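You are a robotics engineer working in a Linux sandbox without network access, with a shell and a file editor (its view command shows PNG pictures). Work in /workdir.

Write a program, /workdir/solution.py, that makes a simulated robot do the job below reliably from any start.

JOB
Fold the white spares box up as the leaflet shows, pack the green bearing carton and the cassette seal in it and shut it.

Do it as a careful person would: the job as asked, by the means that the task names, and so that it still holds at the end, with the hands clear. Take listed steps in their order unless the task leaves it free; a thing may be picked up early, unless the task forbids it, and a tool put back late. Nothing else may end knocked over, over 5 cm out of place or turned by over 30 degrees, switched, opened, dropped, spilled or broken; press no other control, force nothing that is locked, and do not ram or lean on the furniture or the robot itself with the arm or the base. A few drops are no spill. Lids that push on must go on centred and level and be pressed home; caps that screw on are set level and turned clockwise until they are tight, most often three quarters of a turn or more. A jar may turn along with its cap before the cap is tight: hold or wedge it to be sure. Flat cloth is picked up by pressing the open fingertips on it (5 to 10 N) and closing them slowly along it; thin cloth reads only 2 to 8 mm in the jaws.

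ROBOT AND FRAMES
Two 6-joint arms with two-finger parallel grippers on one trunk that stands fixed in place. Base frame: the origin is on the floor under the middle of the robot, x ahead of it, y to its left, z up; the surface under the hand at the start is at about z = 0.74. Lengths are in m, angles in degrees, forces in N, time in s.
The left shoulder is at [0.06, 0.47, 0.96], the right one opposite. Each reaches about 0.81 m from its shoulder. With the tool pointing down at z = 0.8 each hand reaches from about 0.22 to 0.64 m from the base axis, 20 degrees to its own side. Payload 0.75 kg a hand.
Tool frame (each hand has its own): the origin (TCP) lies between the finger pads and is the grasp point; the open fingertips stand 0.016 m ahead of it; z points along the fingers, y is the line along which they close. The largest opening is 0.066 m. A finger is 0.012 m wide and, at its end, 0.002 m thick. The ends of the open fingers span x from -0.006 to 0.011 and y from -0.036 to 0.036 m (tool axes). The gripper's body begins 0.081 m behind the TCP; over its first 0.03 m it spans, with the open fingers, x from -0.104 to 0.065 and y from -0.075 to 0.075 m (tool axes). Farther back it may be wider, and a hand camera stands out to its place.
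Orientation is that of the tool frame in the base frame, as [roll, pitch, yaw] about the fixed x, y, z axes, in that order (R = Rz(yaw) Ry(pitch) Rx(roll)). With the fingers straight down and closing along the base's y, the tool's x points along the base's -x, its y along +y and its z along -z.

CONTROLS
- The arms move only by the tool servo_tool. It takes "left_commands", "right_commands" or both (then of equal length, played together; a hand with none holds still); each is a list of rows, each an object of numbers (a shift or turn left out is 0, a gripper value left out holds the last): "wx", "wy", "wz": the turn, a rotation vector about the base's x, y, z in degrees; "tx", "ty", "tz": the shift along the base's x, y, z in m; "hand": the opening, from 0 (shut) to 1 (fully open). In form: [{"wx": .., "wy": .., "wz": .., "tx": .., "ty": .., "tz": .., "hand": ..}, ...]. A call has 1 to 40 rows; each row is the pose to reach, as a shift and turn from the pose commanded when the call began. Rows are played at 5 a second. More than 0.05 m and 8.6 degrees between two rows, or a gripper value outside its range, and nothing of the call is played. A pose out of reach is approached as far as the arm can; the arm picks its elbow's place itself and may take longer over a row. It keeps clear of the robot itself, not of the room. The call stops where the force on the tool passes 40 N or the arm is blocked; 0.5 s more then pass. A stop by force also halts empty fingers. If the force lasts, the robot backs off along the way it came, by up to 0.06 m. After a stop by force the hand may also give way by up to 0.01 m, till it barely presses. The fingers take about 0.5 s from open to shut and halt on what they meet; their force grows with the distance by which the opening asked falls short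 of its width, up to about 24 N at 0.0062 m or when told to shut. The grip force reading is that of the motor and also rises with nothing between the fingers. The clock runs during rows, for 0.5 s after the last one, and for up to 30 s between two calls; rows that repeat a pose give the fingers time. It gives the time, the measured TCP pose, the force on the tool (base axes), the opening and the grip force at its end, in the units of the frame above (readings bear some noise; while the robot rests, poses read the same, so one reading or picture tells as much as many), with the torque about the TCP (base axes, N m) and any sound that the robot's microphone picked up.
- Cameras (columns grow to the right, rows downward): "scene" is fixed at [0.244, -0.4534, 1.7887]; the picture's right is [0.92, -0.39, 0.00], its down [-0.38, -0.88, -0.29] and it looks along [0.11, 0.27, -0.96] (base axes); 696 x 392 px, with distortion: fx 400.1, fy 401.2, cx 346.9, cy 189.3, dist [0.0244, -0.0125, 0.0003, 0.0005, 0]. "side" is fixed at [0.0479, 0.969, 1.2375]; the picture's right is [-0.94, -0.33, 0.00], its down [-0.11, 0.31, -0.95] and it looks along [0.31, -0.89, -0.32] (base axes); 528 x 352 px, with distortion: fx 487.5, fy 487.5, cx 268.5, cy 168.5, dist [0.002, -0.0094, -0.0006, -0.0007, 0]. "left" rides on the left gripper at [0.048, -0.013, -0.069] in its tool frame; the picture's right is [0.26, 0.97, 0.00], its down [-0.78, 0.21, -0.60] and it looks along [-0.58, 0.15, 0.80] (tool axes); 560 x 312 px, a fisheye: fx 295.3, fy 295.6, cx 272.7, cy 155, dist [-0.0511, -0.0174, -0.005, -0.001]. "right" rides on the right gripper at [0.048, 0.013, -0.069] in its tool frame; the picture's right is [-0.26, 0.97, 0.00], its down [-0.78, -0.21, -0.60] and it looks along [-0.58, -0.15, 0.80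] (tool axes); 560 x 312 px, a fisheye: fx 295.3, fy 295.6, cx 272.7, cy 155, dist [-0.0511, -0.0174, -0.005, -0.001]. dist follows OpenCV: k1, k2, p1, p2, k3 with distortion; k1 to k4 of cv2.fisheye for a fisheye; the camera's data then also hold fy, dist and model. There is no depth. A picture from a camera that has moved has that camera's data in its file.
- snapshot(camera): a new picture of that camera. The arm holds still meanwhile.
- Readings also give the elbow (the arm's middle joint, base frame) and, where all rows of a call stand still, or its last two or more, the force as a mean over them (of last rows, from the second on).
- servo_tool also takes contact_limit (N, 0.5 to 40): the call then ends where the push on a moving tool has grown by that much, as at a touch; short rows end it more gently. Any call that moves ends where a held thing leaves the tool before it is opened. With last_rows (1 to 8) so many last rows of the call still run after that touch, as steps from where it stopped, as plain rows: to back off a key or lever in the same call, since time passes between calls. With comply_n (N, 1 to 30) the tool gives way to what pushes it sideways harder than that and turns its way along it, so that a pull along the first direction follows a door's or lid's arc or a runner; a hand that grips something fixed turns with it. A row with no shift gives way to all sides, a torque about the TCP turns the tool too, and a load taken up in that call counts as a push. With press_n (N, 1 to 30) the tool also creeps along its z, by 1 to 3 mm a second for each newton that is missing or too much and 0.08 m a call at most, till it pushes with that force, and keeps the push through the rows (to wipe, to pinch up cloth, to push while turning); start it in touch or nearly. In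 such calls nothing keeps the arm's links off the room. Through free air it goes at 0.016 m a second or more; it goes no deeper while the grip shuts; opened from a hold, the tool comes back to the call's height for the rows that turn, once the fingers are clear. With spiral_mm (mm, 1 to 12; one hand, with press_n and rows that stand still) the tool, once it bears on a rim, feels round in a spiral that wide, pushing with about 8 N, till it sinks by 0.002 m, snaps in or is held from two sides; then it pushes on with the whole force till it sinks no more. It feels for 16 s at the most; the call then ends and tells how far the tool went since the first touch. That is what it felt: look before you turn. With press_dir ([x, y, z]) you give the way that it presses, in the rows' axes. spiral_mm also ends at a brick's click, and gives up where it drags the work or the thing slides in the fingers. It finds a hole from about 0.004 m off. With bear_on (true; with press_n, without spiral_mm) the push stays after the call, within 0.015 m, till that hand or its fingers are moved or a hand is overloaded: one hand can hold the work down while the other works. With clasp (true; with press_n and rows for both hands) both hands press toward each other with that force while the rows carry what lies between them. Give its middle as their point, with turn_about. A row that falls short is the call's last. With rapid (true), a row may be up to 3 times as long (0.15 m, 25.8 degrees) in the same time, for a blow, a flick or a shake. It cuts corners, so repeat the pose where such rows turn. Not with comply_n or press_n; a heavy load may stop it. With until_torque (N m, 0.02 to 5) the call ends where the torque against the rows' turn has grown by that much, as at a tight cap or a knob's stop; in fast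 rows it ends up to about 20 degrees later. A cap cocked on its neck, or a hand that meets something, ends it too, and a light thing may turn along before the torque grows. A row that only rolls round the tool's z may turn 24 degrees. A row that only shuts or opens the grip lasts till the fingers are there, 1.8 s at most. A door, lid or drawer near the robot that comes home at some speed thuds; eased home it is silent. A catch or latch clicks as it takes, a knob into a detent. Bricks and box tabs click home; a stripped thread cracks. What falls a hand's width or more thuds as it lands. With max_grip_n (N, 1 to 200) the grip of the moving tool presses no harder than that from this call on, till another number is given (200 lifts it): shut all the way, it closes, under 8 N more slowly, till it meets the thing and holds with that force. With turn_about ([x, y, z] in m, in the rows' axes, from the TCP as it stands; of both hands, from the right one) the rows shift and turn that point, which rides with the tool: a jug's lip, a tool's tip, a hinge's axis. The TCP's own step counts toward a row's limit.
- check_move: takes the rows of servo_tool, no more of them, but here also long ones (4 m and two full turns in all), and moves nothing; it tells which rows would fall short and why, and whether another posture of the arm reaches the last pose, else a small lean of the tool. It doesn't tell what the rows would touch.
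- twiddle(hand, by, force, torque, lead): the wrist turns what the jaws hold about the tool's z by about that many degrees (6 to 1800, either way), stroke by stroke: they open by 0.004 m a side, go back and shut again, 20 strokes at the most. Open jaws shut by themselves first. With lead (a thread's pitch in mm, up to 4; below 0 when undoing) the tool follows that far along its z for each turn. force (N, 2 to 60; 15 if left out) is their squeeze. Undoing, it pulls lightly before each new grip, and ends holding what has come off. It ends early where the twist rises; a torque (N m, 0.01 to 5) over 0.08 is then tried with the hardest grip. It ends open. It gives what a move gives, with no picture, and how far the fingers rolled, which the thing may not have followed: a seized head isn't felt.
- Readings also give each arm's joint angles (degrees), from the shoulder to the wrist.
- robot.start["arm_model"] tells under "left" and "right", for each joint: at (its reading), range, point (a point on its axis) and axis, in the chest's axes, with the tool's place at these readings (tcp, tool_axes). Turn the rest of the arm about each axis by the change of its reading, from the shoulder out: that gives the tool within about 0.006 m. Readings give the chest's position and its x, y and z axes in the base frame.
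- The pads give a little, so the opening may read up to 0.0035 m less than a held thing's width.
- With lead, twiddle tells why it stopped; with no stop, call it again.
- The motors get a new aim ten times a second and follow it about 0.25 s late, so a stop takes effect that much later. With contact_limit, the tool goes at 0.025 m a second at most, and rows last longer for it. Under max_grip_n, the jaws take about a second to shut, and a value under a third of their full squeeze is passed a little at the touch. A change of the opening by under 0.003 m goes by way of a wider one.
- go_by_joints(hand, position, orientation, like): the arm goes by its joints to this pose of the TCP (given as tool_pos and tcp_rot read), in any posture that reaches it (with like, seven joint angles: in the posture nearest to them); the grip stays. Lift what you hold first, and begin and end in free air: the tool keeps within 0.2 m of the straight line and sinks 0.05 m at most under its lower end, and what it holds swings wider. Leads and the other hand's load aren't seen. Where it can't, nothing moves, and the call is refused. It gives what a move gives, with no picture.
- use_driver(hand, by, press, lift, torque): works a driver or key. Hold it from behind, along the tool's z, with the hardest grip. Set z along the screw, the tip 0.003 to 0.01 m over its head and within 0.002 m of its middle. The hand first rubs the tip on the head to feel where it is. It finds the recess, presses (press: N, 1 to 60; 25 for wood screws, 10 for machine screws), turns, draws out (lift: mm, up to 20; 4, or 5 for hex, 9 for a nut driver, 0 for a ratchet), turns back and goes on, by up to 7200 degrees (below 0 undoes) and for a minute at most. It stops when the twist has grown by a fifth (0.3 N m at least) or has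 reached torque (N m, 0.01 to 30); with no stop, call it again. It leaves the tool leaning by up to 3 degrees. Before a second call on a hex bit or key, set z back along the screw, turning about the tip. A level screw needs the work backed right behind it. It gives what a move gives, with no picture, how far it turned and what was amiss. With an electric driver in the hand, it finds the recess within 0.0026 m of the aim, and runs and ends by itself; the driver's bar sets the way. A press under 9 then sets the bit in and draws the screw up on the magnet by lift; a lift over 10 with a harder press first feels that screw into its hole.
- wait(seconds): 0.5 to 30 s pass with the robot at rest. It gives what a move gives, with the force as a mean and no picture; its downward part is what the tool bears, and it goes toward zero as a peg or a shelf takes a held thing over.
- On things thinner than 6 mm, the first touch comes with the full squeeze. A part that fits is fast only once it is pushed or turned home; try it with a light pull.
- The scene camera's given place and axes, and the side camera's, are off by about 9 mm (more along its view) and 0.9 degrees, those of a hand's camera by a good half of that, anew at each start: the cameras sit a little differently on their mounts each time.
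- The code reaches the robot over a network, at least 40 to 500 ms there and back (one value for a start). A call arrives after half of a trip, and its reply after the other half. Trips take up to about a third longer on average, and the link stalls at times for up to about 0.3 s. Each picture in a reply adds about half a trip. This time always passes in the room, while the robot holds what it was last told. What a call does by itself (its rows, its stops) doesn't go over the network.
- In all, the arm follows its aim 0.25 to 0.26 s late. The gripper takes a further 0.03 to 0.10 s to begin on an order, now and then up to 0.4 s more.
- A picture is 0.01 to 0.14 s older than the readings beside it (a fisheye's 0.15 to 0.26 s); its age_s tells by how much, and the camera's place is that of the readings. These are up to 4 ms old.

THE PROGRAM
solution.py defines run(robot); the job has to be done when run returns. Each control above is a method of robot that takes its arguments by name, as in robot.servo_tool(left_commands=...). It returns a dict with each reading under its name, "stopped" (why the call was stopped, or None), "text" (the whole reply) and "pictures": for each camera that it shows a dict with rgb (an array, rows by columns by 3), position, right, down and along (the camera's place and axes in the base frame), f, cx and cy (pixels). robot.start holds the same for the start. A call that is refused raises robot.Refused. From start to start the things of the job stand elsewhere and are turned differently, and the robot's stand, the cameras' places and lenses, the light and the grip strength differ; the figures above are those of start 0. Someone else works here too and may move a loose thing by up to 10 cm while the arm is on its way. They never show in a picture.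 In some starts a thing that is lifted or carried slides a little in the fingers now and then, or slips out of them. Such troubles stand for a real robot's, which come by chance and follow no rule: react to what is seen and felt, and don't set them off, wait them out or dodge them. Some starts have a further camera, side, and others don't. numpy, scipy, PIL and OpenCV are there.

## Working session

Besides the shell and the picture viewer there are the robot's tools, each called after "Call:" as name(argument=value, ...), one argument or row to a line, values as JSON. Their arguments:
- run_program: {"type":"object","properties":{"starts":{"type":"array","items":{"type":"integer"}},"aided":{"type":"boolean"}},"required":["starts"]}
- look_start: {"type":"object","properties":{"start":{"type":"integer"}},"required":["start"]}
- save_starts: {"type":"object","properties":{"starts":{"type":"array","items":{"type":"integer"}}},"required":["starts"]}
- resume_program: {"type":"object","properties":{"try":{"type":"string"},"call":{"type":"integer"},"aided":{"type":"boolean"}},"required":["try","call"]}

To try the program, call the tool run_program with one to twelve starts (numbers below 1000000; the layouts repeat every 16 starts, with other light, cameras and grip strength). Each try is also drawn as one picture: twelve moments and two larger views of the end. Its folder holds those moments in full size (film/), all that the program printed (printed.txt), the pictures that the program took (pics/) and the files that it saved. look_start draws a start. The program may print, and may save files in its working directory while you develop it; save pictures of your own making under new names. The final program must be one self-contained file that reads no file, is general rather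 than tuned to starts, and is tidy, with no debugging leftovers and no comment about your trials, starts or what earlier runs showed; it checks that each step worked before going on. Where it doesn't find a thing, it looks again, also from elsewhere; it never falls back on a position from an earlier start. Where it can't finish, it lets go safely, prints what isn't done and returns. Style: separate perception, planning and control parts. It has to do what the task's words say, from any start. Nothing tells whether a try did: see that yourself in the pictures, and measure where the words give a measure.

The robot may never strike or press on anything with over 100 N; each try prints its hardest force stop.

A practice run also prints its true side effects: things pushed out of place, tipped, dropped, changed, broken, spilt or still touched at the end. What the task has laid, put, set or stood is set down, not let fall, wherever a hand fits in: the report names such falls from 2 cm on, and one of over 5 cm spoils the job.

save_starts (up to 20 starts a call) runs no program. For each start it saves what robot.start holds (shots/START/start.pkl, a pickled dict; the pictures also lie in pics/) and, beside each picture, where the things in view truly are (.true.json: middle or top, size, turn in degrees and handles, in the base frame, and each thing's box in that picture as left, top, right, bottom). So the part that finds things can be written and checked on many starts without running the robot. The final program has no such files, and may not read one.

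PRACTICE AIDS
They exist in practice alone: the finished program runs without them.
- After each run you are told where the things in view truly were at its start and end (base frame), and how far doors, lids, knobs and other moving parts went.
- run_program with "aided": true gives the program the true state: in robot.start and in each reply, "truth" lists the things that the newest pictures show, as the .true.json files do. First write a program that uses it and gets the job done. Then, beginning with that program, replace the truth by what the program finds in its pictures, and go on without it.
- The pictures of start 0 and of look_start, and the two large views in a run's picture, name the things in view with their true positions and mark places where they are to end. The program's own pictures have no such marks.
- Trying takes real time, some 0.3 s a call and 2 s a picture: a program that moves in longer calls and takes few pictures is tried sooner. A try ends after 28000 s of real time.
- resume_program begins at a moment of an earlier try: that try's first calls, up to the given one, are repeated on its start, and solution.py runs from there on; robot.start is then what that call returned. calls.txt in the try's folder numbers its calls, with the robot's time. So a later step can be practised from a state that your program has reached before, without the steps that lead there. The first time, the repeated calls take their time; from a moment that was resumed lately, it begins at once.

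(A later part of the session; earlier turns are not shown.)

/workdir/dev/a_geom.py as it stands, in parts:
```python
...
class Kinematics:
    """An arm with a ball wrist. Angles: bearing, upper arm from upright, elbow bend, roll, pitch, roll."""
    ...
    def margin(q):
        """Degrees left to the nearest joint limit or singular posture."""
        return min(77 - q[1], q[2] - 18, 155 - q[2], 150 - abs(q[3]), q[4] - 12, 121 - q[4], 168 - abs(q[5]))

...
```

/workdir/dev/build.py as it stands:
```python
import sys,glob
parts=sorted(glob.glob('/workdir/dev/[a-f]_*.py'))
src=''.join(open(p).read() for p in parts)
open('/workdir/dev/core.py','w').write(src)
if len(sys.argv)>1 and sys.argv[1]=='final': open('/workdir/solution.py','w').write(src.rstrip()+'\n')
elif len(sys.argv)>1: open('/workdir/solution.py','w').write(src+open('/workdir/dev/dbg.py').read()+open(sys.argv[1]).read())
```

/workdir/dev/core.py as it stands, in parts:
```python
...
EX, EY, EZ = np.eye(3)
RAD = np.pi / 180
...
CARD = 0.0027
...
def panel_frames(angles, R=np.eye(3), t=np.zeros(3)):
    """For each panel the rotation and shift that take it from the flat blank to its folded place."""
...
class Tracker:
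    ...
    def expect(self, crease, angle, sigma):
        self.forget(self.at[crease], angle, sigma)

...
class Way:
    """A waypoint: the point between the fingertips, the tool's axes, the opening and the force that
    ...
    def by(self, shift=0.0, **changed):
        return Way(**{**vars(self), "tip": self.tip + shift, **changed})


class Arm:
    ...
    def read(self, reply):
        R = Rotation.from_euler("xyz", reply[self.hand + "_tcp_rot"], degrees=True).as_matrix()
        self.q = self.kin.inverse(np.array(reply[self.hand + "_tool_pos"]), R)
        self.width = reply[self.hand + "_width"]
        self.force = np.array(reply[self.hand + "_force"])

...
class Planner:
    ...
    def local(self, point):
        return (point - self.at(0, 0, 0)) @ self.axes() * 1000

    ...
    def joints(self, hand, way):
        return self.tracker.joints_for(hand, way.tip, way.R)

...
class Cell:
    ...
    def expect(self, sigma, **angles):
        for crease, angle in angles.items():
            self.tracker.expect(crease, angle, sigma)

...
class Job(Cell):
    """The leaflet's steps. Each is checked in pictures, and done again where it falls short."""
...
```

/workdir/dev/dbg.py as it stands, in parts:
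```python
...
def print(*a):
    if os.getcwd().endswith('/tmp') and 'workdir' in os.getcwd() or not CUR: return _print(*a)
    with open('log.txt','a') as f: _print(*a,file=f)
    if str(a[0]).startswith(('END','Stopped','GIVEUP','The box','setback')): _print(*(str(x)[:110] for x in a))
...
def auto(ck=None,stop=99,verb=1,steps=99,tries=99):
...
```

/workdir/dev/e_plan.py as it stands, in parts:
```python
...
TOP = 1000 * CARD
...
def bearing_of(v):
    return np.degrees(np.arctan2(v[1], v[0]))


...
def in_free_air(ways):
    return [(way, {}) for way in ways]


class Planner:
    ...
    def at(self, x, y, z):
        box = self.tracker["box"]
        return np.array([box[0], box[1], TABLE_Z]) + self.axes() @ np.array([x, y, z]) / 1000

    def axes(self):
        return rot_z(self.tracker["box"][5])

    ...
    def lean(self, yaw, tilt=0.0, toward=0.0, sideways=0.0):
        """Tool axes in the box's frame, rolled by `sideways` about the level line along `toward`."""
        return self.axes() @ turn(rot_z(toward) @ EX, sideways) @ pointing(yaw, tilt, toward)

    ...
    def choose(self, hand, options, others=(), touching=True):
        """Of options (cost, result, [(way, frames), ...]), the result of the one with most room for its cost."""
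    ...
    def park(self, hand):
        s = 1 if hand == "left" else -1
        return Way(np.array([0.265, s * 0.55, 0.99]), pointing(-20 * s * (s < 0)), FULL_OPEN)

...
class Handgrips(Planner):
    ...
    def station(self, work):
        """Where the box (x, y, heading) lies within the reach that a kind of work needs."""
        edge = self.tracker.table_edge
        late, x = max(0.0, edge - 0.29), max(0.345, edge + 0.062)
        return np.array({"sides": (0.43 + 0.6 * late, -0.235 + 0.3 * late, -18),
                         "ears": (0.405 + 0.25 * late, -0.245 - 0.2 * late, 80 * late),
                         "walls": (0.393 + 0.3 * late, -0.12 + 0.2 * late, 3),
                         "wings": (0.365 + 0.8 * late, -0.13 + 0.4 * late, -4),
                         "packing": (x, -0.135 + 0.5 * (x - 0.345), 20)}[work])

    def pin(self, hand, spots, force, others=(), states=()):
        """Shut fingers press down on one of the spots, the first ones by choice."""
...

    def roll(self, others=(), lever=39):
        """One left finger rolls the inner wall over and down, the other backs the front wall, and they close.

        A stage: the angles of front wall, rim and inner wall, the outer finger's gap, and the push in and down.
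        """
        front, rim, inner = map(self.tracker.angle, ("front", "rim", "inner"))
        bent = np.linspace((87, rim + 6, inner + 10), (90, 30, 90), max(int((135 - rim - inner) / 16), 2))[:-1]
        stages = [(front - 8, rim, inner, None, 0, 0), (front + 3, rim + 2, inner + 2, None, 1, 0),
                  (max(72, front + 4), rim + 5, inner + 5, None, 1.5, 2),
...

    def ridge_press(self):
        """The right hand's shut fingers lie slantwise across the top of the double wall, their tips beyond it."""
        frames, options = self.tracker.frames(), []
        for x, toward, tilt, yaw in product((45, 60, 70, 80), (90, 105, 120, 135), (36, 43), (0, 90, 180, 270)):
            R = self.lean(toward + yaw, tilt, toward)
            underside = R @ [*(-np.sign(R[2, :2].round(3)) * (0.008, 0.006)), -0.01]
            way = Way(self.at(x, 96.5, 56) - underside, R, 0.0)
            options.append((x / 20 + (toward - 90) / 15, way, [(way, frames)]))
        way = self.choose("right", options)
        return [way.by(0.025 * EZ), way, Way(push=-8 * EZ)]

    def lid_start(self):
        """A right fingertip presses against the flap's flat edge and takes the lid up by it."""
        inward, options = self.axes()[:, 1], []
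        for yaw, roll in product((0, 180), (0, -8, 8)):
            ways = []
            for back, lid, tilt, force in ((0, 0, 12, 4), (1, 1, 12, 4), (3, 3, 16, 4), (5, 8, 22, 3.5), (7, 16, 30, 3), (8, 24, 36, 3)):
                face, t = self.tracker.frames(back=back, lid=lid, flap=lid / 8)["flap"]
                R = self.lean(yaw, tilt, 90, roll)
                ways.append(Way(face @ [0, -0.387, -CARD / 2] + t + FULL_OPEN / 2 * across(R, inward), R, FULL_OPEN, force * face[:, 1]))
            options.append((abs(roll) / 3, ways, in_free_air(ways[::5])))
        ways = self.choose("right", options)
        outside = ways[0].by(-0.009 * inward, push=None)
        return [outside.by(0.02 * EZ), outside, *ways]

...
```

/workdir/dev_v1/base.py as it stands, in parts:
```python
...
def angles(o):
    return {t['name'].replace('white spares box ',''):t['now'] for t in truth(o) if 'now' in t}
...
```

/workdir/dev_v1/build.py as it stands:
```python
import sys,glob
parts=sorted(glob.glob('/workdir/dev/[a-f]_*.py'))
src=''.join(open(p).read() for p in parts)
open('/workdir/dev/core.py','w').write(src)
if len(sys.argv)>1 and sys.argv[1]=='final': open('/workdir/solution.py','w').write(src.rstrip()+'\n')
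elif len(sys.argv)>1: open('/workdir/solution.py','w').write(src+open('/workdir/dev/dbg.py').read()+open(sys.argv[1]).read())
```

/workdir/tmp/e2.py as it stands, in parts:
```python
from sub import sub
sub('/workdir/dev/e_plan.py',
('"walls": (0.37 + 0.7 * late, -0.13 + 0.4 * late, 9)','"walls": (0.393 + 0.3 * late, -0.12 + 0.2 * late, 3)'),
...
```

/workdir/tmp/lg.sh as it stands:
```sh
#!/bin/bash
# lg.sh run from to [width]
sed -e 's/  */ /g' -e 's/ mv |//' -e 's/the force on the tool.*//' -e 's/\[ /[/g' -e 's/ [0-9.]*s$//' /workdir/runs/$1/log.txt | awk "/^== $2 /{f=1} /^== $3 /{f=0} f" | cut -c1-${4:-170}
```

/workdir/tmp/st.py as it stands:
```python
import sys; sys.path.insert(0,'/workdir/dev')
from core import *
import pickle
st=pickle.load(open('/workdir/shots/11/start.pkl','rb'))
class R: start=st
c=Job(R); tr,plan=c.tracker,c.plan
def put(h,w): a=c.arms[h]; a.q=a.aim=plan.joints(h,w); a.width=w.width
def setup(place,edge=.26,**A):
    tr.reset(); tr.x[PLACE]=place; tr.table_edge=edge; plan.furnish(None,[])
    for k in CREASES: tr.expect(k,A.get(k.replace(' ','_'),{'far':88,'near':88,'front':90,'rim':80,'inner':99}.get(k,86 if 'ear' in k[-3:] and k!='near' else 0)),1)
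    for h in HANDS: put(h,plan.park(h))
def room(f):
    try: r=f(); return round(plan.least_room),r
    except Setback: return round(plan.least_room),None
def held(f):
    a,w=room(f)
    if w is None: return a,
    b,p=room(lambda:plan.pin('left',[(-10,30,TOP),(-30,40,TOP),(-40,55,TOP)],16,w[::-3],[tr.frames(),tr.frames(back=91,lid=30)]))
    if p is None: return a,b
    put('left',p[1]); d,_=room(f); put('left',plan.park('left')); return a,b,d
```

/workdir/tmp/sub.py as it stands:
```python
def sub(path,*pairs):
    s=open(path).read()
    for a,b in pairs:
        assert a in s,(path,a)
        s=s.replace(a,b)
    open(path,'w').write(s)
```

```bash
cd /workdir; sed -n '/^class Kinematics/,/^def finger_hull/p' dev/a_geom.py; cat > tmp/s8.py <<'EOF'
from st import *
for place in ((.37,-.13,9),(.37,-.13,3),(.405,-.125,7)):
    setup(place,front=50,rim=2,inner=2)
    a,w=room(plan.roll); print(place,a,plan.local(w[-1].tip).round())
    for v in w[:5]+w[-6::2]: print('   ',plan.local(v.tip).round(),round(v.width*1e3),plan.joints('left',v).round(),round(Kinematics.margin(plan.joints('left',v))))
EOF
cd tmp; OMP_NUM_THREADS=1 python s8.py
```

```text
class Kinematics:
    """An arm with a ball wrist. Angles: bearing, upper arm from upright, elbow bend, roll, pitch, roll."""

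    def __init__(self, model, chest):
        point = np.array(model["point"]) + chest
        self.shoulder = point[1]
        self.upper = np.linalg.norm(point[3] - point[1])
        self.fore = np.linalg.norm(point[5] - point[3])
        self.hand = np.linalg.norm(np.array(model["tcp"]) + chest - point[5])

    def forward(self, q):
        """TCP, tool axes, and a point and the direction of each joint's axis."""
        R1 = rot_z(q[0])
        R3 = R1 @ rot_y(q[1] + q[2])
        R4 = R3 @ rot_z(q[3])
        R = R4 @ rot_y(q[4]) @ rot_z(q[5])
        elbow = self.shoulder + R1 @ rot_y(q[1])[:, 2] * self.upper
        wrist = elbow + R3[:, 2] * self.fore
        points = np.array([self.shoulder, self.shoulder, elbow, wrist, wrist, wrist])
        axes = np.array([EZ, R1[:, 1], R1[:, 1], R3[:, 2], R4[:, 1], R[:, 2]])
        return wrist + R[:, 2] * self.hand, R, points, axes

    def inverse(self, tcp, R):
        d = tcp - R[:, 2] * self.hand - self.shoulder
        cosine = (d @ d - self.upper ** 2 - self.fore ** 2) / (2 * self.upper * self.fore)
        bend = np.arccos(np.clip(cosine, -1, 1))
        upper = np.arctan2(np.hypot(d[0], d[1]), d[2]) - np.arctan2(
            self.fore * np.sin(bend), self.upper + self.fore * np.cos(bend))
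        q = np.degrees([np.arctan2(d[1], d[0]), upper, bend])
        W = (rot_z(q[0]) @ rot_y(q[1] + q[2])).T @ R
        return np.r_[q, np.degrees([np.arctan2(W[1, 2], W[0, 2]), np.arccos(np.clip(W[2, 2], -1, 1)),
                                    np.arctan2(W[2, 1], -W[2, 0])])]

    @staticmethod
    def margin(q):
        """Degrees left to the nearest joint limit or singular posture."""
        return min(77 - q[1], q[2] - 18, 155 - q[2], 150 - abs(q[3]), q[4] - 12, 121 - q[4], 168 - abs(q[5]))

    def levers(self, q):
        """Lever of the hand's weight about each joint."""
        _, R, points, axes = self.forward(q)
        return -np.cross(axes, points[4] + 0.08 * R[:, 2] - points)[:, 2]


def camera_mount(hand):
    """Place and axes of a hand's camera in its tool frame."""
    s = -1 if hand == "left" else 1
    right, along = unit([-0.26 * s, 0.97, 0]), unit([-0.58, -0.15 * s, 0.80])
    return np.array([0.048, 0.013 * s, -0.069]), nearest_rotation(np.c_[right, np.cross(along, right), along])


def finger_hull(side, width):
(0.37, -0.13, 9) 6 [-15.  99.  14.]
    [-15. 206.  90.] 60 [-50.  32.  99. -31.  28. 146.] 16
    [-15. 206.  50.] 60 [-50.  38. 100. -39.  22. 154.] 10
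    [-15. 188.  65.] 60 [-52.  38.  96. -33.  25. 147.] 13
    [-15. 151.  80.] 60 [-54.  40.  87. -26.  30. 137.] 18
    [-15. 122.  81.] 60 [-56.  44.  80. -22.  32. 131.] 20
    [-15.  88.  34.] 60 [-57.  54.  71. -22.  31. 130.] 19
    [-15.  88.  22.] 40 [-58.  57.  67. -16.  35. 125.] 20
    [-15.  96.  15.] 7 [-60.  63.  52.  -5.  55. 114.] 14
(0.37, -0.13, 3) 3 [-45.  99.  14.]
    [-45. 206.  90.] 60 [-50.  32. 100. -34.  30. 154.] 14
    [-45. 206.  50.] 60 [-50.  37. 101. -42.  25. 163.] 5
    [-45. 188.  65.] 60 [-51.  37.  97. -36.  27. 155.] 13
    [-45. 151.  80.] 60 [-54.  40.  88. -29.  31. 145.] 19
    [-45. 122.  81.] 60 [-56.  43.  81. -26.  33. 140.] 21
    [-45.  88.  34.] 60 [-58.  53.  73. -26.  31. 138.] 19
    [-45.  88.  22.] 40 [-59.  56.  70. -20.  35. 132.] 21
    [-45.  96.  15.] 7 [-61.  61.  56.  -6.  53. 119.] 16
(0.405, -0.125, 7) 6 [-45.  99.  14.]
    [-45. 206.  90.] 60 [-48.  33.  97. -32.  30. 150.] 18
    [-45. 206.  50.] 60 [-48.  39.  98. -40.  25. 158.] 10
    [-45. 188.  65.] 60 [-50.  39.  94. -34.  27. 151.] 15
    [-45. 151.  80.] 60 [-52.  41.  86. -27.  32. 141.] 20
    [-45. 122.  81.] 60 [-54.  45.  78. -24.  34. 136.] 22
    [-45.  88.  34.] 60 [-56.  55.  70. -24.  32. 134.] 20
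    [-45.  88.  22.] 40 [-57.  58.  66. -18.  36. 129.] 19
    [-45.  96.  15.] 7 [-59.  64.  51.  -5.  56. 117.] 13
```

```bash
cd /workdir; cat > tmp/e3.py <<'EOF'
from sub import sub
p='/workdir/dev/e_plan.py'
s=open(p).read()
a=s.index('    def roll(self'); b=s.index('    def lid_start(')
s=s[:a]+'''    def roll_course(self, lever=39):
        """The left hand's course as it rolls the inner wall: y and z (mm) of the middle between the fingertips, lean,
        opening (mm), and the push in and down.

        A stage gives the angles of front wall, rim and inner wall, the outer finger's gap, and the push.
        """
        front, rim, inner = map(self.tracker.angle, ("front", "rim", "inner"))
        bent = np.linspace((87, rim + 6, inner + 10), (90, 30, 90), max(int((135 - rim - inner) / 16), 2))[:-1]
        course, stages = [], [(front - 8, rim, inner, None, 0, 0), (front + 3, rim + 2, inner + 2, None, 1, 0),
                              (max(72, front + 4), rim + 5, inner + 5, None, 1.5, 2),
                              *[(*angles, None, max(4 * np.sin(sum(angles) * RAD), 0.5), 5) for angles in bent]]
        if rim + inner > 85:  # Pressing on a wall that is rolled this far would drag it over the ears.
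            stages = [(85, rim, inner + 2, 2, 2, 1)]
            for angle, push in ((front - 14, 0), (front + 3, 1), (72, 3), (87, 4)):
                y, z = 103 + 42 * np.cos(angle * RAD), 42 * np.sin(angle * RAD)
                course.append((y - 30, z + 13, 24, 66, push, 0))
        for *angles, gap, inward, down in stages + [(90, 30, 90, 7, 0.5, 8), (90, 33, 102, 3, 1, 9), (90, 42, 110, -5, 3, 6),
                                                    (90, 60, 110, -8, 3, 5), (90, 80, 100, -10, 3, 5)]:
            face, t = panel_frames(dict(zip(("front", "rim", "inner"), angles)), t=EZ * CARD / 2)["inner"]
            if sum(angles) > 92:
                _, y, z = 1000 * (face @ [0, (158 + lever) / 1000, -CARD / 2] + t) + [0, 2 * max(np.sin(sum(angles) * RAD), 0), 0]
            else:
                _, y, z = 1000 * (face @ [0, 0.2055, -CARD / 2] + t) + [0, 2, lever - 47.5]
            tilt, width = min(28, 16 + angles[0] / 7), 60
            if gap is not None:
                span = 103 + max(gap, 0) - y
                tilt = np.clip(np.arctan2(z - 14, span) / RAD, 1, 28)
                width = span / np.cos(tilt * RAD)
            course.append((y + width / 2 * np.cos(tilt * RAD), z - width / 2 * np.sin(tilt * RAD), tilt,
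                           max(width + min(gap or 0, 0), 0), inward, down))
        return course

    def roll(self):
        """One left finger rolls the inner wall over and down, the other backs the front wall, and they close."""
        course, options = self.roll_course(), []
        for along, roll in product((-15, -30, -45), (0, 8, 16)):
            ways = [Way(self.at(along, y, z), self.lean(180, tilt, -90, roll), width / 1000, self.axes() @ [0, -inward, -down])
                    for y, z, tilt, width, inward, down in course]
            options.append((abs(along + 15) / 3 + roll / 4, ways, in_free_air(ways[::-3] + ways[:1])))
        ways = self.choose("left", options, self.ridge_press([self.park("left")], ends_only=True)[1:2])
        return [ways[0].by(0.04 * EZ), *ways]

    def ridge_press(self, others=(), ends_only=False):
        """The ends of the right hand's shut fingers stand across the top of the double wall."""
        options = []
        for x, tilt, roll, yaw in product((85,) if ends_only else (60, 75, 85), (18, 25), (0, 8, 16), (90, -90)):
            way = Way(self.at(x, 97, 56.5), self.lean(yaw, tilt, 90, roll), 0.0)
            options.append(((x - 60) / 10 + (tilt - 18) / 4 + (roll / 8 if not ends_only else -roll / 2 - tilt), way, [(way, {})]))
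        way = self.choose("right", options, others)
        return [way.by(0.025 * EZ), way, Way(push=-8 * EZ)]

'''+s[b:]
s=s.replace('"walls": (0.393 + 0.3 * late, -0.12 + 0.2 * late, 3)','"walls": (0.37 + 0.7 * late, -0.13 + 0.1 * late, 8)')
open(p,'w').write(s)
sub(p,('''self.choose("left", options, self.ridge_press([self.park("left")], ends_only=True)[1:2])''',
 '''self.choose("left", options, [Way(self.at(85, 97, 56.5), self.lean(-90, 25, 90, 8), 0.0)])'''),
('def ridge_press(self, others=(), ends_only=False):','def ridge_press(self):'),
('(85,) if ends_only else (60, 75, 85)','(60, 75, 85)'),
('(roll / 8 if not ends_only else -roll / 2 - tilt)','roll / 8'),
('''        way = self.choose("right", options, others)
        return [way.by(0.025''','''        way = self.choose("right", options)
        return [way.by(0.025'''))
EOF
cd tmp; python e3.py; cd ..; python dev/build.py; cat > tmp/s6.py <<'EOF'
from st import *
def desc(w): R=plan.axes().T@w.R; return f'tip {plan.local(w.tip).round()} z {R[:,2].round(2)} br {bearing_of(-R[:,0]):.0f}'
for edge,place in [(.26,(.37,-.13,8)),(.26,(.37,-.13,4)),(.26,(.37,-.13,12)),(.26,(.38,-.14,8)),(.26,(.36,-.12,8)),(.26,(.38,-.12,8)),(.26,(.36,-.14,8)),(.34,(.405,-.125,8)),(.34,(.415,-.115,8)),(.34,(.415,-.135,8))]:
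  for rim,inner in ((2,2),(34,72)):
    setup(place,edge,front=50,rim=rim,inner=inner)
    a,w=room(plan.roll)
    if w is None: print(place,a); continue
    b,p=room(lambda:plan.pin('right',[(-20,y,TOP) for y in (-20,-40,-60)],18,w[:2:-2]))
    if p: put('right',p[1])
    a2,w=room(plan.roll); put('left',w[-1].by(width=.008)); put('right',plan.park('right'))
    for k,v in (('front',90),('rim',68),('inner',111)): tr.expect(k,v,1)
    d,r=room(plan.ridge_press)
    print(place,'roll',a,b,a2,desc(w[-1]),'| press',d,desc(r[1]) if r else '')
  setup(place,edge); print('      lid',held(plan.lid_start),end=' ')
  setup(place,edge,lid=14); print('back',held(plan.back_raise))
setup(place,edge,front=50,rim=34,inner=72); print(np.array(plan.roll_course()).round())
EOF
cd tmp; OMP_NUM_THREADS=1 python s6.py
```

```text
(0.37, -0.13, 8) roll 6 12 6 tip [-30.  99.  14.] z [-0.   -0.02 -1.  ] br 180 | press 9 tip [85. 97. 56.] z [-0.13  0.31 -0.94] br -93
(0.37, -0.13, 8) roll 4 12 4 tip [-15.  99.  14.] z [ 0.14 -0.02 -0.99] br 180 | press 10 tip [85. 97. 56.] z [-0.13  0.31 -0.94] br 87
      lid (12, 7, 12) back (12, 7, 12)
(0.37, -0.13, 4) roll 9 12 9 tip [-15.  99.  14.] z [ 0.14 -0.02 -0.99] br 180 | press 11 tip [85. 97. 56.] z [-0.13  0.31 -0.94] br 87
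(0.37, -0.13, 4) roll 6 12 6 tip [-15.  99.  14.] z [ 0.14 -0.02 -0.99] br 180 | press 11 tip [85. 97. 56.] z [-0.13  0.31 -0.94] br 87
      lid (12, 8, 12) back (10, 8, 10)
(0.37, -0.13, 12) roll -5 12 -5 tip [-15.  99.  14.] z [-0.   -0.02 -1.  ] br 180 | press 5 tip [85. 97. 56.] z [-0.25  0.42 -0.87] br 83
(0.37, -0.13, 12) roll -2 12 -2 tip [-30.  99.  14.] z [-0.   -0.02 -1.  ] br 180 | press 9 tip [85. 97. 56.] z [-0.13  0.31 -0.94] br 87
      lid (12, 6, 12) back (12, 6, 12)
(0.38, -0.14, 8) roll 4 12 4 tip [-15.  99.  14.] z [ 0.14 -0.02 -0.99] br 180 | press 10 tip [85. 97. 56.] z [-0.13  0.31 -0.94] br 87
(0.38, -0.14, 8) roll 5 12 5 tip [-15.  99.  14.] z [ 0.14 -0.02 -0.99] br 180 | press 10 tip [85. 97. 56.] z [-0.13  0.31 -0.94] br 87
      lid (12, 4, 12) back (12, 4, 12)
(0.36, -0.12, 8) roll -5 12 -5 tip [-15.  99.  14.] z [-0.   -0.02 -1.  ] br 180 | press 7 tip [85. 97. 56.] z [-0.25  0.42 -0.87] br 83
(0.36, -0.12, 8) -6
      lid (12, 9, 12) back (11, 9, 11)
(0.38, -0.12, 8) roll 8 12 8 tip [-30.  99.  14.] z [-0.   -0.02 -1.  ] br 180 | press 10 tip [85. 97. 56.] z [-0.13  0.42 -0.9 ] br 86
(0.38, -0.12, 8) roll 6 12 6 tip [-15.  99.  14.] z [ 0.14 -0.02 -0.99] br 180 | press 10 tip [85. 97. 56.] z [-0.13  0.42 -0.9 ] br 86
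      lid (12, 7, 12) back (12, 7, 12)
(0.36, -0.14, 8) roll -5 12 -5 tip [-15.  99.  14.] z [-0.   -0.02 -1.  ] br 180 | press 8 tip [85. 97. 56.] z [-0.25  0.42 -0.87] br 83
(0.36, -0.14, 8) -6
      lid (12, 6, 12) back (12, 6, 12)
(0.405, -0.125, 8) roll 6 12 6 tip [-15.  99.  14.] z [ 0.14 -0.02 -0.99] br 180 | press 3 tip [75. 97. 56.] z [-0.13  0.31 -0.94] br 87
(0.405, -0.125, 8) roll 8 12 8 tip [-15.  99.  14.] z [ 0.28 -0.02 -0.96] br 180 | press 9 tip [85. 97. 56.] z [ 0.    0.31 -0.95] br 90
      lid (12, 5, 12) back (12, 5, 12)
(0.415, -0.115, 8) roll 7 12 7 tip [-15.  99.  14.] z [ 0.14 -0.02 -0.99] br 180 | press 2 tip [75. 97. 56.] z [-0.13  0.42 -0.9 ] br -94
(0.415, -0.115, 8) roll 9 12 9 tip [-15.  99.  14.] z [ 0.28 -0.02 -0.96] br 180 | press 8 tip [85. 97. 56.] z [ 0.    0.42 -0.91] br 90
      lid (12, 5, 12) back (12, 5, 12)
(0.415, -0.135, 8) roll 4 12 4 tip [-15.  99.  14.] z [ 0.28 -0.02 -0.96] br 180 | press 9 tip [85. 97. 56.] z [ 0.    0.31 -0.95] br 90
(0.415, -0.135, 8) roll 4 12 4 tip [-15.  99.  14.] z [ 0.28 -0.02 -0.96] br 180 | press 9 tip [85. 97. 56.] z [ 0.    0.31 -0.95] br 90
      lid (12, 3, 12) back (12, 3, 12)
[[107.  38.  24.  66.   0.   0.]
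 [ 98.  47.  24.  66.   1.   0.]
 [ 86.  53.  24.  66.   3.   0.]
 [ 75.  55.  24.  66.   4.   0.]
 [ 85.  39.  28.  46.   2.   1.]
 [ 87.  26.  28.  52.   0.   8.]
 [ 88.  22.  24.  40.   1.   9.]
 [ 90.  18.  19.  21.   3.   6.]
 [ 96.  15.  10.   7.   3.   5.]
 [ 99.  14.   1.   0.   3.   5.]]
```

```bash
cd /workdir; cat > tmp/e4.py <<'EOF'
from sub import sub
sub('/workdir/dev/e_plan.py',('(0.37 + 0.7 * late, -0.13 + 0.1 * late, 8)','(0.378 + 0.55 * late, -0.128, 5)'),
('options.append((abs(along + 15) / 3 + roll / 4, ways','options.append((abs(along + 15) / 2 + roll / 4, ways'),
('''0.0)])
        return [ways[0].by(0.04 * EZ), *ways]''','''0.0)])
        return [ways[0].by(-0.045 * ways[0].R[:, 2]), *ways]'''))
EOF
cd tmp; python e4.py; cd ..; cat > tmp/x.py <<'EOF'
_pt=Job.press_tabs; _ro=Job.roll_over; AG=[0]
def _ro2(s,again): AG[0]=again; _ro(s,again)
Job.roll_over=_ro2
Job.press_tabs=lambda s: _pt(s) if AG[0] else None
run=auto('053_start11',verb=1,tries=3)
EOF
python dev/build.py tmp/x.py
```

```text
(no output)
```

Call:
resume_program(
  try="053_start11",
  call=370,
  aided=true,
)

```text
start 11: the program ran to its end; ended at 1304 s after 144 calls; force stops 1, the hardest at 40 N; side effects: none; picture: runs/055_start11/film.png
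truly, at the start (base frame, m): white spares box middle [0.476, -0.253, 0.741], turned 171.0 degrees; green bearing carton middle [0.411, 0.088, 0.754], turned -12.0 degrees; white spares box inside top [0.475, -0.254, 0.743], turned 171.0 degrees; cassette seal middle [0.436, 0.18, 0.752], turned 165.0 degrees; white spares box back wall middle [0.455, -0.378, 0.741], turned to -0.0 degrees (shut 90.0, open 0.0); white spares box right side middle [0.356, -0.233, 0.741], turned to 0.0 degrees (shut 90.0, open 0.0); white spares box right back ear middle [0.335, -0.357, 0.741], turned to 0.0 degrees (shut 90.0, open 0.0); white spares box left side middle [0.596, -0.273, 0.741], turned to 0.0 degrees (shut 90.0, open 0.0); white spares box left back ear middle [0.575, -0.397, 0.741], turned to 0.0 degrees (shut 90.0, open 0.0); white spares box lid middle [0.435, -0.498, 0.741], turned to 0.0 degrees (shut 90.0, open 0.0); white spares box front wall middle [0.496, -0.128, 0.741], turned to -0.0 degrees (shut 90.0, open 0.0); blue order tray middle [0.423, 0.134, 0.746], turned -15.0 degrees; white spares box right lid wing middle [0.324, -0.483, 0.741], turned to 0.0 degrees (shut 90.0, open 0.0); white spares box right front ear middle [0.377, -0.107, 0.741], turned to -0.0 degrees (shut 90.0, open 0.0); white spares box wall top middle [0.501, -0.1, 0.741], turned to -0.0 degrees (shut 90.0, open 0.0); white spares box left lid wing middle [0.545, -0.519, 0.741], turned to 0.0 degrees (shut 90.0, open 0.0)
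truly, at the end (base frame, m): white spares box middle [0.38, -0.124, 0.742], turned -176.0 degrees; green bearing carton middle [0.411, 0.088, 0.754], turned -12.0 degrees; white spares box inside top [0.38, -0.126, 0.743], turned -176.0 degrees; cassette seal middle [0.436, 0.18, 0.752], turned 165.0 degrees; teal t-shirt middle [0.423, 0.452, 0.794], its own corners (two of the hem, then the upper outer ends) [[0.483, 0.459, 0.746], [0.472, 0.485, 0.745], [0.504, 0.453, 0.758], [0.461, 0.548, 0.783]], the middle of its top edge [0.403, 0.502, 0.848], 10% lying open; white spares box lid flap middle [0.406, -0.488, 0.758], turned to 1.4 degrees (shut 90.0, open 0.0); white spares box right lid wing middle [0.286, -0.382, 0.749], turned to 0.9 degrees (shut 90.0, open 0.0); white spares box lid middle [0.398, -0.371, 0.749], turned to 4.2 degrees (shut 90.0, open 0.0); grey laundry tote middle [0.53, 0.44, 0.782], turned 180.0 degrees; white spares box left lid wing middle [0.509, -0.367, 0.749], turned to 1.0 degrees (shut 90.0, open 0.0); white spares box right back ear middle [0.318, -0.229, 0.767], turned to 85.4 degrees (shut 90.0, open 0.0); white spares box back wall middle [0.389, -0.25, 0.742], turned to -0.0 degrees (shut 90.0, open 0.0); red t-shirt middle [0.64, 0.431, 0.796], its own corners (two of the hem, then the upper outer ends) [[0.701, 0.368, 0.745], [0.694, 0.415, 0.746], [0.643, 0.55, 0.745], [0.736, 0.431, 0.745]], the middle of its top edge [0.634, 0.498, 0.817], 12% lying open; white spares box left back ear middle [0.456, -0.219, 0.767], turned to 85.7 degrees (shut 90.0, open 0.0)
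truly, parts that move: white spares box back wall turns from 90 (shut) to 0 (open) degrees: -0 at the start, -1 to 1.8 on the way, -0 at the end; white spares box right side turns from 90 (shut) to 0 (open) degrees: 0 at the start, 0 to 89.1 on the way, 89 at the end; white spares box right back ear turns from 90 (shut) to 0 (open) degrees: 0 at the start, 0 to 85.6 on the way, 85.4 at the end; white spares box left side turns from 90 (shut) to 0 (open) degrees: 0 at the start, 0 to 89.1 on the way, 89 at the end; white spares box left back ear turns from 90 (shut) to 0 (open) degrees: 0 at the start, 0 to 85.9 on the way, 85.7 at the end; white spares box lid turns from 90 (shut) to 0 (open) degrees: 0 at the start, -0.2 to 11.1 on the way, 4.2 at the end; white spares box front wall turns from 90 (shut) to 0 (open) degrees: -0 at the start, -0 to 90.8 on the way, 89.4 at the end; white spares box right lid wing turns from 90 (shut) to 0 (open) degrees: 0 at the start, 0 to 1.1 on the way, 0.9 at the end
setback: stopped in row 35 (left hand): the force on the tool passed its limit at 40 N (the readings are from 
GIVEUP tries used
END call 514 t 1304.4 {'front': 89, 'rim': 85, 'inner': 115, 'back': -1, 'lid': 5, 'flap': 1, 'far': 94, 'ffe': 81, 'fbe': 85, 'fw':
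```

```bash
cd /workdir; d=$(ls runs | tail -1); echo $d; tmp/lg.sh $d 9 99 170 | grep -v "by scene" | head -150
```

```text
055_start11
== 9 roll the inner wall over until its tabs click: call 370 t=948.00
 373 est s0.91/274 r0.83/46 box [401.8 -246.4 -0.5] err [-3.2 1.6 0.5]
 377 r [-99 -21 19] e[-1.2 -1.1 -0.9] F[-5 -4 2] w2 far=81 fbe=86 ffe=79 front=48 near=86 nbe=86 nfe=84 [404 -247 742 -1 0]
 378 r [-119 86 20] e[1.2 -2.7 -0.4] F[-3 -9 5] w2 [383 -131 741 4 0]
 379 r [-98 -21 19] e[-0.9 -0.5 -1.3] F[-1 -3 2] w30 near=85 nfe=82 [383 -131 741 4 0]
 382 est s0.89/377 box [379.3 -130.5 4.4] err [-3.7 0.5 0.4]
 385 est s0.86/272 r0.91/55 box [379.3 -130.5 4.4] err [-3.7 0.5 0.4]
 387 r [-19 -36 5] e[-1.6 0.1 0.4] F[-3 2 29] w0 [384 -131 741 4 0]
 391 est s0.87/294 l0.81/31 box [379.8 -130.3 4.4] err [-4.2 0.7 0.4]
 ! 393 stopped in row 35 (left hand): 
setback: stopped in row 35 (left hand): 
 394 l [-17 81 45] e[-0.4 0.3 -1.4] F[2 -1 0] w66 ffe=94 front=90 inner=51 near=82 nfe=94 rim=37 [386 -134 741 4 0]
 396 r [-19 -33 8] e[-0.7 4.9 2.5] F[2 2 2] w16 ffe=81 front=51 inner=34 nfe=81 rim=24 [391 -134 741 3 0]
 400 est s0.98/391 box [385.2 -134.9 3.9] err [-4.8 1.1 0.9] front=58~1.4(0.92) rim=4~3.7(0.91) inner=48~4.3(0.91)
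 402 est s0.99/391 r0.97/79 box [385.1 -134.7 3.9] err [-4.9 1.3 0.9] front=59~1.2(0.96) rim=4~3.7(0.97) inner=46~3.9(0.97)
 406 est s0.97/291 r0.89/55 box [385.2 -135. 3.9] err [-4.8 1. 0.9] front=58~0.9T51 rim=4~3.7T24 inner=47~3.6T34
 408 r [-19 -36 5] e[-1.3 -0.4 0.9] F[-1 2 29] w0 [390 -136 741 3 0]
 412 est s0.98/311 l0.05/40 box [385.4 -135.1 3.8] err [-4.6 0.9 0.8] front=58~0.9T51 rim=4~3.7T24 inner=47~3.6T34
 416 l [-19 97 10] e[-3.8 -1.8 -3.4] F[-5 14 7] w8 far=88 ffe=90 front=90 inner=114 near=88 nfe=90 rim=66 [390 -136 741 3 0]
 420 est s0.99/165 r0.66/35 box [388.1 -137.4 3.1] err [0.1 1.6 -0.9] ffe=81~1.1T90 nfe=81~1.1T90
 423 r [76 97 57] e[1.1 -0.4 0.5] F[2 3 17] w0 [388 -139 743 4 1]
 424 r [76 97 57] e[1. -0.4 0.4] F[8 11 25] w0 [388 -139 742 4 0]
 425 r [76 96 57] e[1.1 -0.9 0.3] F[0 6 28] w0 [388 -139 742 4 0]
 426 r [76 96 56] e[1.1 -1.5 -0.2] F[-3 4 33] w0 inner=110 rim=70 [388 -139 742 4 0]
 427 l [-25 96 9] e[-6.1 -5.1 -4.4] F[2 3 4] w8 inner=108 rim=72 [388 -139 742 4 0]
 428 l [-25 96 9] e[-6.4 -4.9 -5. ] F[-3 11 2] w9 inner=104 rim=77 [388 -139 742 3 0]
 ! 429 ['heard: click, click']
 429 l [-25 96 8] e[-6.3 -4.9 -5.5] F[-3 9 3] w9 inner=100 rim=81 [388 -139 741 3 0]
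 430 l [-22 101 9] e[-2.9 0.1 -5.1] F[-3 4 0] w50 inner=95 rim=84 [387 -139 741 3 0]
 434 est s0.93/353 box [385.5 -138.5 3. ] err [-1.5 1.5 0. ] front=91~0.6(0.94) rim=88~1.6(0.93) inner=104~1.4(0.00)
== 10 crease the lid: call 435 t=1116.80
 pin left room 5 tilt 22 to -66 br -128 tip [-31. 35. 4.] rim:5(b4) inner:5(b4) (0.4s)
 438 est s0.95/252 l0.93/61 box [384.9 -138.6 3.2] err [-2.1 1.4 0.2] inner=104~1.5T94 far=95~0.8T89 ffe=81~2.4T90
 444 l [-32 38 4] e[-0.5 2.8 -0.5] F[-1 2 18] w0 [387 -138 741 3 0]
 448 est s0.92/226 r1.00/60 box [382.9 -135.9 3.2] err [-3.1 1.1 0.2] inner=104~1.6T94 far=94~0.7T89 ffe=81~2.4T90
 450 r [-3 -365 7] e[-3. -1.2 1.4] F[-5 0 22] w65 [386 -136 741 3 0]
 451 r [-1 -353 8] e[-1.4 2.2 1.4] F[0 -10 3] w66 [386 -136 741 3 0]
 452 r [1 -350 40] e[2.8 1.4 1.7] F[1 -8 -5] w66 back=2 lid=5 [386 -134 741 4 0]
 453 r [1 -350 40] e[2.7 1.9 2.4] F[2 -10 4] w66 back=0 flap=2 lid=7 [386 -134 741 4 0]
 458 est s0.92/353 box [382.6 -131.6 3.4] err [-2.4 0.4 -0.6] back=-1~1.0(0.97)T-0 lid=7~1.4(0.97)T4 flap=-0~1.2(0.91)T1
 460 est s0.93/340 r0.81/149 box [382.5 -131.7 3.5] err [-2.5 0.3 -0.5] back=-1~0.7(0.93)T-0 lid=5~0.9(0.92)T4 flap=0~1.1(0.96)T1
 464 est s0.96/272 l0.90/125 box [381.9 -131.8 3.6] err [-3.1 0.2 -0.4] inner=112~2.1T94 ffe=81~3.2T90
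 470 l [-5 29 4] e[0.8 0.8 -1.7] F[4 -3 18] w0 lid=4 [385 -133 741 4 0]
 474 est s0.93/241 r1.00/61 box [380.2 -129.9 3.8] err [-3.8 1.1 -0.2] inner=112~2.1T94 ffe=81~3.2T90
 476 r [-3 -364 7] e[-3.2 -0.1 1.5] F[-6 0 25] w65 [383 -130 741 4 0]
 477 r [-1 -356 8] e[-1. -0.8 1.1] F[3 -12 7] w66 [383 -130 741 4 0]
 478 r [-1 -345 38] e[0.5 10.1 0.5] F[-3 -4 -4] w66 lid=10 [383 -130 741 4 0]
 479 r [1 -345 40] e[2.1 10.1 1.7] F[2 -5 3] w66 [383 -129 741 4 0]
 485 est s0.92/381 box [378.7 -127. 3.7] err [-3.3 1. -0.3] back=-2~1.0(0.99)T-0 lid=7~1.4(0.98)T4 flap=1~1.2(0.96)T1
 487 est s0.93/345 r0.82/148 box [378.7 -127. 3.8] err [-3.3 1. -0.2] back=-1~0.7(0.93)T-0 lid=5~0.9(0.93)T4 flap=1~1.1(0.96)T1
 pin left room 6 tilt 22 to -65 br -155 tip [-9. 28. 3.] joints:6(b0) rim:7(b4) (0.4s)
 491 est s0.96/259 l0.82/88 box [378. -127.3 4. ] err [-4. 0.7 -0. ] inner=114~2.2T94 ffe=81~3.8T90
 pin left room 6 tilt 22 to -66 br -156 tip [-9. 28. 3.] joints:6(b0) rim:7(b4) (0.4s)
 496 l [-11 30 2] e[-1.8 1.3 -1. ] F[-1 4 18] w0 lid=4 [382 -128 741 4 0]
 500 est s0.90/233 r1.00/60 box [377.5 -126.4 3.9] err [-3.5 0.6 -0.1] inner=114~2.2T94 ffe=81~3.8T90
 502 r [-2 -365 7] e[-2.3 -0.9 1.7] F[-8 0 24] w65 [381 -127 741 4 0]
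 503 r [0 -349 8] e[-0. 6.1 1.2] F[5 -9 6] w66 flap=1 [381 -126 741 4 0]
 504 r [1 -344 39] e[1.2 3.9 0.7] F[-1 -7 -5] w66 lid=10 [381 -126 741 4 0]
 505 r [2 -342 39] e[1.9 6.5 1.3] F[2 -6 3] w66 [381 -125 741 4 0]
 511 est s0.93/379 box [377.3 -122.9 3.9] err [-2.7 1.1 -0.1] back=-2~1.0(0.99)T-0 lid=7~1.4(0.98)T4 flap=1~1.2(0.96)T1
 513 est s0.92/343 r0.78/147 box [377.3 -122.9 4. ] err [-2.7 1.1 -0. ] back=-1~0.8(0.93)T-0 lid=5~0.9(0.92)T4 flap=1~1.1(0.95)T1
GIVEUP tries used
END call 514 t 1304.4 {'front': 89, 'rim': 85, 'inner': 115, 'back': -1, 'lid': 5, 'flap': 1, 'far': 94, 'ffe': 81, 'fbe': 85, 'fw': 1, 'near': 87, 'nfe': 81, 'nbe': 83, 
```

```bash
cd /workdir; ls dev_v1 runs | tr '\n' ' '; grep -n "def start_lid" -A16 dev_v1/f_task.py; grep -n "def lid_start" -A24 dev_v1/e_plan.py; grep -l "start_lid\|lid_start" runs/0[34]*/printed.txt | tail -8
```

```text
dev_v1: __pycache__ a_geom.py b_box.py base.py boxm.py build.py c_percept.py core.py d_control.py dbg.py e_plan.py f_task.py fake.py tools.py  runs: 002_start0 003_start7 004_start7 005_start1 006_start1 006_start7 007_start1 008_start12 009_start12 010_start12 011_start7 012_start7 013_start7 014_start7 015_start12 016_start12 017_start12 018_start12 019_start12 020_start7 021_start7 022_start7 023_start7 024_start11 025_start11 026_start11 027_start11 028_start11 029_start11 030_start11 031_start11 032_start11 033_start11 034_start11 035_start11 036_start11 037_start11 038_start1 038_start11 038_start7 039_start11 040_start11 041_start11 042_start11 043_start11 044_start11 045_start11 046_start11 047_start11 047_start13 047_start2 047_start4 048_start2 049_start11 050_start2 051_start11 052_start0 052_start11 052_start13 052_start15 052_start2 052_start4 052_start6 052_start8 053_start0 053_start11 053_start13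 053_start15 053_start2 053_start4 053_start6 053_start8 054_start11 055_start11 336:    def start_lid(self):
337-        """Catch the edge of the lid's flap with a fingertip, and give the lid's crease its first set."""
338-        plan, motion, tracker = self.plan, self.motion, self.tracker
339-        inward, options = plan.axes() @ EY, []
340-        stages = [(0, 0, 12, 4), (1, 1, 12, 4), (3, 3, 16, 4), (5, 8, 22, 3.5), (7, 16, 30, 3)]
341-        for yaw, roll in product((0, 180), (0, -8, 8)):
342-            ways = []
343-            for back, lid, tilt, force in stages:
344-                face, t = tracker.frames(back=back, lid=lid, flap=lid / 8)["flap"]
345-                R = plan.lean(yaw, tilt, 90, roll)
346-                tip = face @ [0, -0.387, -CARD / 2] + t + FULL_OPEN / 2 * R[:, 1] * np.sign(R[:, 1] @ inward)
347-                ways.append(Way(tip, R, FULL_OPEN, force * face[:, 1]))
348-            options.append((abs(roll) / 3, ways, [(way, {}) for way in ways[::4]]))
349-        ways = plan.choose("right", options, [None])
350-        shift = self.catch_edge("right", ways[0], inward, 5)
351-        for way in ways:
352-            way.tip = way.tip + shift
```

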